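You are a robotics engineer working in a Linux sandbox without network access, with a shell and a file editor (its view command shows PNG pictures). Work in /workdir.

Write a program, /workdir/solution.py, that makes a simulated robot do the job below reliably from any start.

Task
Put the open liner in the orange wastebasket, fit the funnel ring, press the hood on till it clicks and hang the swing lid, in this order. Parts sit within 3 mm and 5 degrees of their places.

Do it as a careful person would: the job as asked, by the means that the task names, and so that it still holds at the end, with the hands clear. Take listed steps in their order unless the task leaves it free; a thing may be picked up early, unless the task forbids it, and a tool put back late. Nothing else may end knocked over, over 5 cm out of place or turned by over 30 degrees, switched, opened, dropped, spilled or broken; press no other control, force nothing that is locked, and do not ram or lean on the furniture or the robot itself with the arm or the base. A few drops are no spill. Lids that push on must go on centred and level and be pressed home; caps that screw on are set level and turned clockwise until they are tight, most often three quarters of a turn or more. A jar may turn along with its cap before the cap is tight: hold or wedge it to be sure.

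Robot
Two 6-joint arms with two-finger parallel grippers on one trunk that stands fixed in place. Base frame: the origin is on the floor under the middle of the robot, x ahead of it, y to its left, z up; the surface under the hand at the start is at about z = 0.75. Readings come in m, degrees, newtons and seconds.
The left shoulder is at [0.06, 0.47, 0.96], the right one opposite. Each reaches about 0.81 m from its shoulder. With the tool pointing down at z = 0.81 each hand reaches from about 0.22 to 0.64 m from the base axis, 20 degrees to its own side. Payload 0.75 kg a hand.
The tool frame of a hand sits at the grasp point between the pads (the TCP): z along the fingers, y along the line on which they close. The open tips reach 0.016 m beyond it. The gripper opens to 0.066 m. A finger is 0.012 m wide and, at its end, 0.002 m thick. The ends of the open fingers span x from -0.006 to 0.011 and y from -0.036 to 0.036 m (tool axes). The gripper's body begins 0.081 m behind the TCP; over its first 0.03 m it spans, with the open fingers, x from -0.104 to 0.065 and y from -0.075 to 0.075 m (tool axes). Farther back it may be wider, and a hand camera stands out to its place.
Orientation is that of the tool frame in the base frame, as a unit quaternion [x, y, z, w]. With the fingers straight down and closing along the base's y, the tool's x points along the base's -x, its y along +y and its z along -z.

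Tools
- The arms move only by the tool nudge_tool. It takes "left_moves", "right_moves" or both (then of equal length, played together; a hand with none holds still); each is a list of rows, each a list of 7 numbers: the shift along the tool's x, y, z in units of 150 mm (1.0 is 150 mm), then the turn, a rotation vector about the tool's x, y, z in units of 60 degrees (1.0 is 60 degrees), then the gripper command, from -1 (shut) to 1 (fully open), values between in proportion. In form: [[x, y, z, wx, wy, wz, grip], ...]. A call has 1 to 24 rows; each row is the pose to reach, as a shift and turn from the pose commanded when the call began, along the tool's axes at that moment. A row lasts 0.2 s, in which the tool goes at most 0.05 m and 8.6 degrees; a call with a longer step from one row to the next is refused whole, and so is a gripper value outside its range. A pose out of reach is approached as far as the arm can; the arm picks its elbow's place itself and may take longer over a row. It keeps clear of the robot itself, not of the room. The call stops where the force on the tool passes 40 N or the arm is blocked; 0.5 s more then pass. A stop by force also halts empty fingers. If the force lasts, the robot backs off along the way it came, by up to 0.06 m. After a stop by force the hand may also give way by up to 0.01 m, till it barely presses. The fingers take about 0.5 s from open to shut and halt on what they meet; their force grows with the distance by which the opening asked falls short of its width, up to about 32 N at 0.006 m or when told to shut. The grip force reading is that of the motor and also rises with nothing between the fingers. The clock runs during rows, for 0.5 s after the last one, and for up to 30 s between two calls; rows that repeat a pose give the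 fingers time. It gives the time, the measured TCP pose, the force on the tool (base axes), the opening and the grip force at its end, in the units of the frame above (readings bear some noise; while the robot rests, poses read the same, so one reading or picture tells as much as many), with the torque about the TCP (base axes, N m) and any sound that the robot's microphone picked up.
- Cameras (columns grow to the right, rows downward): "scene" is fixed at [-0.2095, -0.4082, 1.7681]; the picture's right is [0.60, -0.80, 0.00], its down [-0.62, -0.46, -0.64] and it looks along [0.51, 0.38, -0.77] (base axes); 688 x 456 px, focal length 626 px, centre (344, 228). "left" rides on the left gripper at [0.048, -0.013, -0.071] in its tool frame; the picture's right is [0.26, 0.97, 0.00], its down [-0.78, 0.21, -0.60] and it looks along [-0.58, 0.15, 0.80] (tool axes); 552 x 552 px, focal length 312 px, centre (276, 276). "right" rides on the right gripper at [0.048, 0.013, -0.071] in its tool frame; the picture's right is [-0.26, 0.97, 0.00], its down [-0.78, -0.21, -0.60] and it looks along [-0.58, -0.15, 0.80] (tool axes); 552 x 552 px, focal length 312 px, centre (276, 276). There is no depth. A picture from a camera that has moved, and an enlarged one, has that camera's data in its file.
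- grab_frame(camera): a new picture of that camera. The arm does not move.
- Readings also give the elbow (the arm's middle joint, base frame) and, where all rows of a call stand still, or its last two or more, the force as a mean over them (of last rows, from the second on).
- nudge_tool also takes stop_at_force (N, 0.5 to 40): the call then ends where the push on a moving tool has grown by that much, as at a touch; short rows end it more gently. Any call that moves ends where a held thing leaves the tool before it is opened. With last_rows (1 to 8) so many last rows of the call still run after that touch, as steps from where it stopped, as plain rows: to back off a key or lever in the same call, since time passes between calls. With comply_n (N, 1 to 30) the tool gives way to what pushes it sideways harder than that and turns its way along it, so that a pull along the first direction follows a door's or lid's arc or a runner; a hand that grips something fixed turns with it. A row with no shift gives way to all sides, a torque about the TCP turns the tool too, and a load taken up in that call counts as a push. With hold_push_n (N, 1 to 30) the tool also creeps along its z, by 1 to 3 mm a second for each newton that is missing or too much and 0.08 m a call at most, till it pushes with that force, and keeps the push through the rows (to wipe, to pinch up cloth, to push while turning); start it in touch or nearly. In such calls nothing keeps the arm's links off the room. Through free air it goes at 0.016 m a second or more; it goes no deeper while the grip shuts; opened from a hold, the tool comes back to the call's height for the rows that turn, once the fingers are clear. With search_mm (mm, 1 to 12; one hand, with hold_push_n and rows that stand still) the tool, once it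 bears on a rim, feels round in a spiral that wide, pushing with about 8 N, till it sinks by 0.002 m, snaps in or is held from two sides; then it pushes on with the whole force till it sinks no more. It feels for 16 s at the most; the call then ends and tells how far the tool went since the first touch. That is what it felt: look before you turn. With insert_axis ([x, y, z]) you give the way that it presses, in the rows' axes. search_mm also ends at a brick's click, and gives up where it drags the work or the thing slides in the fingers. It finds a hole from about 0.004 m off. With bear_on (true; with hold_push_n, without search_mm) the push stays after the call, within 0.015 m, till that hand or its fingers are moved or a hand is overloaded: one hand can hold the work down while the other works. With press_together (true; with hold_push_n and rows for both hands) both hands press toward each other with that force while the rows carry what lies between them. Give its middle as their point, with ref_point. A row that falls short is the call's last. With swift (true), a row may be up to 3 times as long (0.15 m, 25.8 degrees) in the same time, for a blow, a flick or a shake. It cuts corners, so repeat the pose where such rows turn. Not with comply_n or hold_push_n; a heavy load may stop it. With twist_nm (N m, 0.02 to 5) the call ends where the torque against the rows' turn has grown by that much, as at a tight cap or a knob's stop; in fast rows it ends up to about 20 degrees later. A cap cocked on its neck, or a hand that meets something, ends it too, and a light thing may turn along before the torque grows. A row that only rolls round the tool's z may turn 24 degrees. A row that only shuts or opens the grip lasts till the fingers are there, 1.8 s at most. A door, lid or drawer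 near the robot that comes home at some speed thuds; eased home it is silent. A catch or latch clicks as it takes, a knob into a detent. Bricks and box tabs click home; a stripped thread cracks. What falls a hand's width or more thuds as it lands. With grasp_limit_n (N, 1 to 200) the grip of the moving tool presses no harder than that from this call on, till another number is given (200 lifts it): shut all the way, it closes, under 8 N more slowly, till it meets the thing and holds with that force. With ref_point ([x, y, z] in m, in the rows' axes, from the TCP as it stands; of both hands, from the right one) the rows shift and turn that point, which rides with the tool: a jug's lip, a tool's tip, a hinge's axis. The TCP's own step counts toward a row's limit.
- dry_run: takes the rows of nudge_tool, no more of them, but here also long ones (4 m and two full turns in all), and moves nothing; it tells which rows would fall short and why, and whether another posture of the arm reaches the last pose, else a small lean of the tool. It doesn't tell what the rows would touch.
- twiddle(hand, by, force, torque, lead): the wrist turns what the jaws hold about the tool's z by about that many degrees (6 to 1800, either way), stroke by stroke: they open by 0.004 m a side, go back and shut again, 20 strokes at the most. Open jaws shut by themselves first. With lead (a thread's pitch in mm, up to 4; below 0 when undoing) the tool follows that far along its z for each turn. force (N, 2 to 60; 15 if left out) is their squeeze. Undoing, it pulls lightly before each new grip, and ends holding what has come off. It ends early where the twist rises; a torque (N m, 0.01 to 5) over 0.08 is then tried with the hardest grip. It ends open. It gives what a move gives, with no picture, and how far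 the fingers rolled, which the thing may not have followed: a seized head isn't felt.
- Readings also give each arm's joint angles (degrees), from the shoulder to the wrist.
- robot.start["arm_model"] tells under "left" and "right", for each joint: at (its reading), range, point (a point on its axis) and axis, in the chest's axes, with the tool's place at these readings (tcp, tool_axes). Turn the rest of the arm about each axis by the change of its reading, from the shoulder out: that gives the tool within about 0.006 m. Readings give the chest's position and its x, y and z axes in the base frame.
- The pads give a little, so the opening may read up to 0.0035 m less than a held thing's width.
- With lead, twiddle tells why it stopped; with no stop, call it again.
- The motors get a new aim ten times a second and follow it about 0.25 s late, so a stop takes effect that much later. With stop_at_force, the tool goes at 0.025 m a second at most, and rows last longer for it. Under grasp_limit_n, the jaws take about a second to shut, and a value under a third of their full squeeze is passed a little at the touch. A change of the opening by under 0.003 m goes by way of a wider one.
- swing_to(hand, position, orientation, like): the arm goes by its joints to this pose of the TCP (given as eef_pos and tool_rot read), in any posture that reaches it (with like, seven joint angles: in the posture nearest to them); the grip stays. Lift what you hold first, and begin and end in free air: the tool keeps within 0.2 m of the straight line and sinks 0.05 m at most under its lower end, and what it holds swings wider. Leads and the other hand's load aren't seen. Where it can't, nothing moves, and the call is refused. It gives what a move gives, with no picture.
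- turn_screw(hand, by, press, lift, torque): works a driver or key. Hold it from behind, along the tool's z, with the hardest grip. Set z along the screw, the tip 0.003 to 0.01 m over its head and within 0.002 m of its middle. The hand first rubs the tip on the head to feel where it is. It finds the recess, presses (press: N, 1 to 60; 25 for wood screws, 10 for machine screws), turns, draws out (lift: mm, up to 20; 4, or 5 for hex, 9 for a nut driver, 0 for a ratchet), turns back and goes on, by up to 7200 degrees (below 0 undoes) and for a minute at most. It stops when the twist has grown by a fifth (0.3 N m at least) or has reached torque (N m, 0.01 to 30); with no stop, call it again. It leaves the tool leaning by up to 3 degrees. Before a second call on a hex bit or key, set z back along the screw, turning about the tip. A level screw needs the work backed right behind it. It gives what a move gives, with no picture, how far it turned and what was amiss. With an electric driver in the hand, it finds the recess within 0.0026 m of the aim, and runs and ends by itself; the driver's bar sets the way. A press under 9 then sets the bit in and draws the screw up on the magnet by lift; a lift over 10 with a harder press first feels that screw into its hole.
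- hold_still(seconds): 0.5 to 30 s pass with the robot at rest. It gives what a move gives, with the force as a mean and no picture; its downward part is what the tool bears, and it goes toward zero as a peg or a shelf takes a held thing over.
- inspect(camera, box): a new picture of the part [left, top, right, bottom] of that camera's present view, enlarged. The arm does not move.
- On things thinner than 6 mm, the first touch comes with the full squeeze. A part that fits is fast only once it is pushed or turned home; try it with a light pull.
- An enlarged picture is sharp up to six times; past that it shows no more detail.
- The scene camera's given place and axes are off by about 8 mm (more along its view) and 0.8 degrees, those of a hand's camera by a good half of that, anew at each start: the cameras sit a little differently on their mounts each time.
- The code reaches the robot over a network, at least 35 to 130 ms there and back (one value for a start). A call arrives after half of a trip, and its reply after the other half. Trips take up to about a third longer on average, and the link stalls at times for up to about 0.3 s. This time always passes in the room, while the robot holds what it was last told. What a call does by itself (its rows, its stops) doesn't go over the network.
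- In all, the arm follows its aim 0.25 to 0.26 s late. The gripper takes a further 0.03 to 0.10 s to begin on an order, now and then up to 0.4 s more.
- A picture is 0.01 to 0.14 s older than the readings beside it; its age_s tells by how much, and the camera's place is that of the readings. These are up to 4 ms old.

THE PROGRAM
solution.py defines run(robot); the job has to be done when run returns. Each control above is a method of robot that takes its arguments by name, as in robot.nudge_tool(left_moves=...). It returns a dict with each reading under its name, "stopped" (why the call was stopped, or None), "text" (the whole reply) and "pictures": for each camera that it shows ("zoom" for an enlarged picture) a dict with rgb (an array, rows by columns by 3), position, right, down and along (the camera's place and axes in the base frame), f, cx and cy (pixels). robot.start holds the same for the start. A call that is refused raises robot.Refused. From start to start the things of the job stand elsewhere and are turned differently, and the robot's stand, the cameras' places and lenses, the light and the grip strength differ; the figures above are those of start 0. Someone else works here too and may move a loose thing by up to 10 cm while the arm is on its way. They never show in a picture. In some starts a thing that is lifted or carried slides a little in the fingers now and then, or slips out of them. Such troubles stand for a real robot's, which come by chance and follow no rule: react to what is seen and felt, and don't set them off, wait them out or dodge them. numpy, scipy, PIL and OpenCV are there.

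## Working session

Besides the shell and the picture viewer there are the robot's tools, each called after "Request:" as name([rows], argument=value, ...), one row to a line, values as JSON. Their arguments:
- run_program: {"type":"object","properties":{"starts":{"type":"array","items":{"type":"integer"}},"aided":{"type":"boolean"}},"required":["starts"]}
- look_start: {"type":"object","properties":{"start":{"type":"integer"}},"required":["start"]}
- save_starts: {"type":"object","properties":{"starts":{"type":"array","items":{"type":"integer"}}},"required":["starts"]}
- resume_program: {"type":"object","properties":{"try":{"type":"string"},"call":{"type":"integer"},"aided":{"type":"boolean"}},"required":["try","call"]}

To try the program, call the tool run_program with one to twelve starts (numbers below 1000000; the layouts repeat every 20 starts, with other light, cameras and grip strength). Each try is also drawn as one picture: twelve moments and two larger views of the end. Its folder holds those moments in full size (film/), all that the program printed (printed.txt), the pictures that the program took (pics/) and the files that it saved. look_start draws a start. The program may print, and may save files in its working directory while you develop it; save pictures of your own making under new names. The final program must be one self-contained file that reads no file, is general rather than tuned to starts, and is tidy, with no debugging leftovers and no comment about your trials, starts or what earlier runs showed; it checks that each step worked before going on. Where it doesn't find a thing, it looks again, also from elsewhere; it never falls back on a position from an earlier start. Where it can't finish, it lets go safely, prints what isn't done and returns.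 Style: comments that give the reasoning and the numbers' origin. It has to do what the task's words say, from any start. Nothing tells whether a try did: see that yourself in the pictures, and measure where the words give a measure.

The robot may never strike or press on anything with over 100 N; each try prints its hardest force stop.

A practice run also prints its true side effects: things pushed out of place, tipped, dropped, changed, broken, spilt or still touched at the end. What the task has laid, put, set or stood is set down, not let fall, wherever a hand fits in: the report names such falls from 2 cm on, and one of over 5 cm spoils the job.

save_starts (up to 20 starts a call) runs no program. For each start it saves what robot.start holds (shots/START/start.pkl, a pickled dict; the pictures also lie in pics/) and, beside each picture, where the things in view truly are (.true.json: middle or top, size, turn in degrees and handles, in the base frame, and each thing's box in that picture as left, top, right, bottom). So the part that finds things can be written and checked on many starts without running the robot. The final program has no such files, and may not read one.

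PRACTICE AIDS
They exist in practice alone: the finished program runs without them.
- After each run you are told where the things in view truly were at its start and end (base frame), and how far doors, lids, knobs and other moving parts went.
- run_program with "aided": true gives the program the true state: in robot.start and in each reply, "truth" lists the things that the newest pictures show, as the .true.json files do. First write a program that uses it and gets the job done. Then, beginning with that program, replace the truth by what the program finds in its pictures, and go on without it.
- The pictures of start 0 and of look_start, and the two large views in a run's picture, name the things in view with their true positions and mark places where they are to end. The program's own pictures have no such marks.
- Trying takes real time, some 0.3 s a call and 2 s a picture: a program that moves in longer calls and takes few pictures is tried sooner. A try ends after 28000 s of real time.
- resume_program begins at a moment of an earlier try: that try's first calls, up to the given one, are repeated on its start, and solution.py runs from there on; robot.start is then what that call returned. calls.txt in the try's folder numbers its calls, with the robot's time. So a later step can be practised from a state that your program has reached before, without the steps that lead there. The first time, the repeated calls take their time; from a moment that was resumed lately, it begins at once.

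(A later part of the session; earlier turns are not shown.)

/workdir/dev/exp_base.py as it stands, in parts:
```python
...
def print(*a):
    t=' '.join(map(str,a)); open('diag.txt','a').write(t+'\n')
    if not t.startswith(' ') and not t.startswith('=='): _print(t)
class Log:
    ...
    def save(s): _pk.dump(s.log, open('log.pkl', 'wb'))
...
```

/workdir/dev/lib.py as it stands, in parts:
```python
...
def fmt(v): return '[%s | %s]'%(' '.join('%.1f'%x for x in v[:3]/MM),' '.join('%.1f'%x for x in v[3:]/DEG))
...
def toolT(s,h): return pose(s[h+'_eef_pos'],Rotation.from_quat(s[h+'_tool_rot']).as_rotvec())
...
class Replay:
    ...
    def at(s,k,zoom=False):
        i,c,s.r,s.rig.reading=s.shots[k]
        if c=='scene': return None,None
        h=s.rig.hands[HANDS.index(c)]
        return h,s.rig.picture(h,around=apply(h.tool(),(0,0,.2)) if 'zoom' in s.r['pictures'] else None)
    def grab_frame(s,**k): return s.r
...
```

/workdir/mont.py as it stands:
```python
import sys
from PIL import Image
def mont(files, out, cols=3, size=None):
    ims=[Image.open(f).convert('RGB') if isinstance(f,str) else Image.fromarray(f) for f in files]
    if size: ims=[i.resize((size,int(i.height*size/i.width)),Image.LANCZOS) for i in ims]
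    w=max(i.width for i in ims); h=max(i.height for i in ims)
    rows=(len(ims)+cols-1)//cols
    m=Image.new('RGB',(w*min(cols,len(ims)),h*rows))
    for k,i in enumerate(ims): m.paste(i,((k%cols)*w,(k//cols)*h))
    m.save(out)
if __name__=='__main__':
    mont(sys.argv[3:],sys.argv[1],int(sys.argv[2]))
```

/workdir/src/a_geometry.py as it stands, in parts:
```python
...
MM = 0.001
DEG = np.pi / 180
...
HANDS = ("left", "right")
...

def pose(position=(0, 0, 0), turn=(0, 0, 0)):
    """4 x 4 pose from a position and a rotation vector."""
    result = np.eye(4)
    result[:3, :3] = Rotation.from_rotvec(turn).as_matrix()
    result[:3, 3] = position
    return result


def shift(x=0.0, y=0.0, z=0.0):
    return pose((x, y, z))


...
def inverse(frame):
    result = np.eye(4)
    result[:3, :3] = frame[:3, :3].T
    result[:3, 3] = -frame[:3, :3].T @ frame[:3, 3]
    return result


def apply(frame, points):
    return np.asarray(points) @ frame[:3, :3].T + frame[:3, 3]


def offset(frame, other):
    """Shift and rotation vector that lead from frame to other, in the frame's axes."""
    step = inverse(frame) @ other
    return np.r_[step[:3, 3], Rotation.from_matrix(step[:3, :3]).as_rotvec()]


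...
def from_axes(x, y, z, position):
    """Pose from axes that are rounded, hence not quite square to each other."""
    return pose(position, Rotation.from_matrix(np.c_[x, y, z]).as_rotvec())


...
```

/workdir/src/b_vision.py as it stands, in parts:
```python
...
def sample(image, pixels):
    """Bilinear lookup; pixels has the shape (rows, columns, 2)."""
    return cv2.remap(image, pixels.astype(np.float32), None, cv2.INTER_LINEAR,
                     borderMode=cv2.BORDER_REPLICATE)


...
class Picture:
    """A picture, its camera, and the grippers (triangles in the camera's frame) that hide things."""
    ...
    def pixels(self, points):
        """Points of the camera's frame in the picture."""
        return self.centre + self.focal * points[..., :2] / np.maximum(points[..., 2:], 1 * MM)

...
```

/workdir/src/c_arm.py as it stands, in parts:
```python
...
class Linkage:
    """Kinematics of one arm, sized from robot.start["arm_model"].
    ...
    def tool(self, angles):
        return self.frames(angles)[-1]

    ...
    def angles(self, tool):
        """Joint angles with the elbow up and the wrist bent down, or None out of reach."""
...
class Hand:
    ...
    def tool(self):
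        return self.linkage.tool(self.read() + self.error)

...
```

```bash
cd /workdir/dev; cat > t_steps2.py <<'E'
from lib import *
V=[e for f in glob.glob('../runs/%s_*/steps.pkl'%sys.argv[1]) for e in pickle.load(open(f,'rb')) if e[0][:2] in('sm','ag','in')]
W=np.array([e[4]-e[3] for e in V])/DEG; G=np.array([e[5]-e[3] for e in V])/DEG
bins=[0,.08,.15,.25,.4,.7,1.2,9]
for j in range(6):
    s=''
    for a,b in zip(bins,bins[1:]):
        m=(abs(W[:,j])>=a)&(abs(W[:,j])<b)
        if m.sum()>2: r=((G-W)[:,j]*np.sign(W[:,j]))[m]; s+=' %5.2f±%.2f(%3d)'%(r.mean(),r.std(),m.sum())
        else: s+=' '*16
    print(j,s)
L=pickle.load(open(glob.glob('../runs/%s_*/log.pkl'%sys.argv[1])[0],'rb'))
print(L[20][2]['left_eef_pos'],L[20][2]['left_tool_rot'],L[20][2]['left_joint angles'])
for e in V[2:17]: print(e[0],((e[4]-e[3])/DEG).round(2),((e[5]-e[4])/DEG).round(2),(e[6]/MM).round(1),(e[7]/DEG).round(2)[1:5])
E
python3 t_steps2.py 020
```

```text
0  -0.02±0.03(111) -0.02±0.08( 38) -0.00±0.09( 20) -0.02±0.08( 20) -0.04±0.10( 27) -0.01±0.11( 39) -0.08±0.11( 21)
1  -0.03±0.06( 64)  0.02±0.14( 40)  0.03±0.18( 36)  0.02±0.20( 46) -0.00±0.15( 14)  0.02±0.19( 15)  0.02±0.16( 60)
2   0.01±0.12( 35)  0.10±0.19( 38)  0.03±0.22( 42)  0.01±0.23( 42) -0.04±0.25( 23)  0.05±0.28( 10) -0.02±0.23( 81)
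3  -0.00±0.10( 83) -0.00±0.10( 46) -0.01±0.13( 36)  0.00±0.18( 22)  0.03±0.09( 19)  0.02±0.13( 18) -0.05±0.17( 50)
4  -0.04±0.17( 44) -0.03±0.23( 26) -0.03±0.22( 38) -0.03±0.25( 36) -0.06±0.31( 33) -0.00±0.25( 12)  0.03±0.23( 80)
5  -0.02±0.08( 62)  0.03±0.14( 51)  0.00±0.17( 33) -0.02±0.12( 18) -0.00±0.17( 20)  0.01±0.17( 35) -0.08±0.19( 56)
[0.3385, 0.047, 1.0535] [-0.347, 0.92, -0.172, -0.057] [51.9, 17.5, 0.0, 70.2, 12.6, 75.5, 91.7]
small0 [-0.53 -0.66  1.34  1.32 -0.64  0.65] [ 0.15 -0.16  0.26 -0.15 -0.23  0.41] [0.6 0.7 0.1] [ 0.02 -0.15 -0.06  0.16]
small1 [-0.15  0.16 -0.26  0.15  0.23 -0.41] [ 0.03 -0.06 -0.12  0.19  0.44  0.08] [-0.   1.4  0.8] [ 0.02 -0.15 -0.06  0.16]
small2 [-0.03  0.06  0.12 -0.19 -0.44 -0.08] [ 0.03  0.02 -0.07  0.15  0.54  0.08] [-0.4  1.6 -0.4] [ 0.02 -0.15 -0.06  0.16]
small0 [ 0.77  0.48 -0.46 -2.27  0.07  0.68] [-0.13 -0.04 -0.09 -0.05 -0.14 -0.24] [-0.6 -1.2  1.1] [ 0.02 -0.15 -0.05  0.16]
small1 [0.13 0.04 0.09 0.05 0.14 0.24] [-0.16  0.07 -0.03  0.18  0.37 -0.16] [-1.4  0.4 -0.9] [ 0.02 -0.15 -0.05  0.16]
small2 [ 0.16 -0.07  0.03 -0.18 -0.37  0.16] [-0.08 -0.07  0.09  0.1  -0.06 -0.06] [-0.4 -0.   0.1] [ 0.02 -0.15 -0.05  0.16]
small0 [-0.03  0.28 -1.43  1.28 -0.   -1.76] [-0.03  0.15 -0.3   0.11  0.38 -0.01] [-0.1  0.1  0.1] [ 0.02 -0.04 -0.08  0.16]
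small1 [ 0.03 -0.15  0.3  -0.11 -0.38  0.01] [ 0.02  0.15 -0.28 -0.02  0.05  0.09] [ 0.6 -0.7  0.4] [ 0.02 -0.04 -0.08  0.16]
small2 [-0.02 -0.15  0.28  0.02 -0.05 -0.09] [ 0.01 -0.16  0.21 -0.03  0.09 -0.16] [-0.8  0.9  0. ] [ 0.02 -0.04 -0.08  0.16]
small0 [ 0.22 -0.14  0.49 -1.06  0.11 -0.01] [-0.06 -0.21  0.13 -0.07  0.35  0.01] [-1.8  1.1  0.8] [ 0.02 -0.04 -0.06  0.16]
small1 [ 0.06  0.21 -0.13  0.07 -0.35 -0.01] [-0.04  0.07 -0.1  -0.07  0.29  0.04] [-0.9  0.1 -0.2] [ 0.02 -0.04 -0.06  0.16]
small2 [ 0.04 -0.07  0.1   0.07 -0.29 -0.04] [-0.04  0.05  0.29 -0.08  0.29 -0.02] [-1.6  1.1 -2.4] [ 0.02 -0.04 -0.06  0.16]
small0 [-0.48 -0.14 -0.32  0.37  0.46  0.37] [ 0.01  0.01 -0.22  0.2   0.63 -0.19] [-0.4  1.5  0.5] [ 0.02 -0.04 -0.06  0.16]
small1 [-0.01 -0.01  0.22 -0.2  -0.63  0.19] [-0.02 -0.03 -0.15  0.14  0.39 -0.18] [-0.4  0.8  0.7] [ 0.02 -0.04 -0.06  0.03]
small2 [ 0.02  0.03  0.15 -0.14 -0.39  0.18] [-0.04 -0.02 -0.16  0.14  0.38 -0.2 ] [-0.5  0.7  0.7] [ 0.02 -0.04 -0.06  0.03]
```

```bash
cd /workdir/dev; cat > t_read.py <<'E'
from lib import *
for run in ('020_start3','020_start6'):
  L=pickle.load(open('../runs/%s/log.pkl'%run,'rb'))
  for h in HANDS:
    K=Linkage(L[0][2],h); A=[];B=[];P=[]
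    for n,kw,r in L:
        if h+'_eef_pos' in r and (h+'_moves' in kw):
            A.append(K.angles(toolT(r,h))/DEG); B.append(np.array(r[h+'_joint angles'])[[0,1,3,4,5,6]]); P.append(toolT(r,h))
    A=np.array(A);B=np.array(B); sg=np.sign([np.corrcoef(A[:,j],B[:,j])[0,1] for j in range(6)])
    d=A-B*sg; print(run,h,sg,'mean',d.mean(0).round(2),'std',d.std(0).round(3),'diffstd',(np.diff(d,axis=0).std(0)/1.41).round(3))
    e=np.array([offset(K.tool((b*sg+d.mean(0))*DEG),p) for b,p in zip(B,P)]); print('    fk',fmt(e.std(0)),fmt(np.diff(e,axis=0).std(0)/1.41))
E
python3 t_read.py
```

```text
020_start3 left [-1.  1.  1. -1.  1. -1.] mean [ 0.01 -0.02  0.06  0.03 -0.06 -0.05] std [0.043 0.05  0.079 0.066 0.083 0.064] diffstd [0.041 0.046 0.077 0.06  0.077 0.061]
    fk [0.3 0.2 0.3 | 0.1 0.1 0.1] [0.3 0.2 0.3 | 0.1 0.1 0.0]
020_start3 right [1. 1. 1. 1. 1. 1.] mean [ 0.01  0.03 -0.02  0.03 -0.01  0.04] std [0.04  0.052 0.085 0.066 0.087 0.068] diffstd [0.036 0.049 0.073 0.058 0.078 0.067]
    fk [0.2 0.2 0.3 | 0.1 0.1 0.1] [0.2 0.2 0.3 | 0.1 0.1 0.1]
020_start6 left [-1.  1.  1. -1.  1. -1.] mean [ 0.02 -0.02  0.04 -0.02 -0.03 -0.02] std [0.04  0.055 0.085 0.058 0.088 0.055] diffstd [0.035 0.054 0.089 0.055 0.084 0.056]
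    fk [0.2 0.3 0.3 | 0.1 0.1 0.1] [0.2 0.3 0.3 | 0.1 0.1 0.1]
020_start6 right [1. 1. 1. 1. 1. 1.] mean [ 0.01  0.05 -0.05 -0.   -0.02  0.05] std [0.047 0.056 0.086 0.066 0.081 0.068] diffstd [0.04  0.056 0.088 0.053 0.077 0.061]
    fk [0.2 0.3 0.3 | 0.1 0.1 0.1] [0.2 0.2 0.3 | 0.1 0.1 0.1]
```

```bash
cd /workdir/dev; cat > t_steps3.py <<'E'
from lib import *
R=[]
for f in glob.glob('../runs/%s_*/steps.pkl'%sys.argv[1]):
    V=pickle.load(open(f,'rb')); st=pickle.load(open(f.replace('steps','log'),'rb'))[0][2]
    for h in HANDS:
      K=Linkage(st,h)
      for k in range(3):
        v=[e for e in V if e[1]==h and e[2]==k and e[0].startswith('land')]
        g=v[0][4]; c=-np.sign(K.angles(shift(z=.012)@K.tool(g))-g)
        r=np.array([(e[5]-g)-(e[7]+c*e[8]-.7*np.clip(g-e[5],-.6*DEG,.6*DEG)) for e in v])/DEG
        print(h,k,'mean',r.mean(0).round(2),'std',r.std(0,ddof=1).round(2),c); R.append(r.var(0,ddof=1))
print(np.sqrt(np.mean(R,0)).round(2))
E
python3 t_steps3.py 020
```

```text
left 0 mean [ 0.01 -0.01  0.2  -0.05 -0.06  0.01] std [0.07 0.13 0.12 0.15 0.13 0.15] [ 1. -1.  1. -1. -1.  1.]
left 1 mean [ 0.03 -0.02  0.26 -0.06 -0.17  0.18] std [0.02 0.19 0.29 0.03 0.25 0.09] [-0. -1.  1. -1. -1.  1.]
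left 2 mean [ 0.04 -0.04  0.17  0.09  0.13 -0.02] std [0.1  0.17 0.2  0.1  0.15 0.09] [-1. -1.  1. -1. -1.  1.]
right 0 mean [-0.05  0.13  0.22  0.18 -0.02 -0.27] std [0.05 0.16 0.13 0.12 0.14 0.14] [-0.  1.  1.  1. -1. -1.]
right 1 mean [ 0.01  0.41 -0.12 -0.09 -0.26 -0.1 ] std [0.1  0.09 0.12 0.03 0.21 0.09] [-1. -1.  1. -1. -1. -1.]
right 2 mean [ 0.03  0.32 -0.04  0.03 -0.22 -0.2 ] std [0.06 0.14 0.23 0.11 0.14 0.11] [ 1. -1.  1.  1. -1. -1.]
left 0 mean [ 0.01  0.1   0.09 -0.11 -0.2   0.06] std [0.04 0.13 0.17 0.14 0.23 0.13] [-0. -1.  1. -1. -1.  1.]
left 1 mean [-0.1   0.06  0.2   0.01 -0.25  0.05] std [0.11 0.08 0.13 0.09 0.12 0.11] [ 1. -1.  1. -1. -1.  1.]
left 2 mean [-0.15  0.31 -0.03  0.2  -0.27 -0.02] std [0.03 0.12 0.14 0.06 0.11 0.05] [ 1. -1.  1.  1. -1.  1.]
right 0 mean [-0.1   0.25  0.26 -0.12 -0.3  -0.13] std [0.07 0.12 0.16 0.14 0.14 0.12] [-1. -1.  1. -1. -1. -1.]
right 1 mean [ 0.06  0.09  0.36  0.1   0.17 -0.19] std [0.1  0.17 0.2  0.07 0.19 0.06] [ 1.  1.  1.  1. -1. -1.]
right 2 mean [ 0.    0.21 -0.    0.02 -0.11 -0.14] std [0.06 0.09 0.08 0.09 0.09 0.18] [ 1. -1.  1.  1. -1. -1.]
[0.07 0.14 0.17 0.1  0.16 0.11]
```

```bash
cd /workdir/dev; cat > t_edge.py <<'E'
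from lib import *
from PIL import Image
ims=[]
for s in (3,7,12,6):
    st=pickle.load(open(f'../shots/{s}/start.pkl','rb')); d=st['pictures']['scene']
    C=from_axes(d['right'],d['down'],d['along'],d['position']); pic=Picture(d,None)
    xs=np.arange(.75,.05,-.002); ys=np.arange(.65,-.75,-.002)
    P=np.stack([*np.meshgrid(xs,ys,indexing='ij'),np.full((len(xs),len(ys)),.75)],-1)
    im=sample(d['rgb'],pic.pixels(apply(inverse(C),P))); im=np.uint8(255*(im/255)**.7)
    for x in (.2,.3,.4,.5): r=int((.75-x)/.002); im[r,::4]=(255,0,0); cv2.putText(im,str(x),(0,r),0,.4,(255,0,0))
    for y in (-.4,-.2,0,.2,.4): c=int((.65-y)/.002); im[::4,c]=(255,0,0); cv2.putText(im,str(y),(c,12),0,.4,(255,0,0))
    ims.append(im)
Image.fromarray(np.vstack([np.hstack(ims[:2]),np.hstack(ims[2:])])).save('../v/edge.png')
E
python3 t_edge.py
```

```text
(no output)
```

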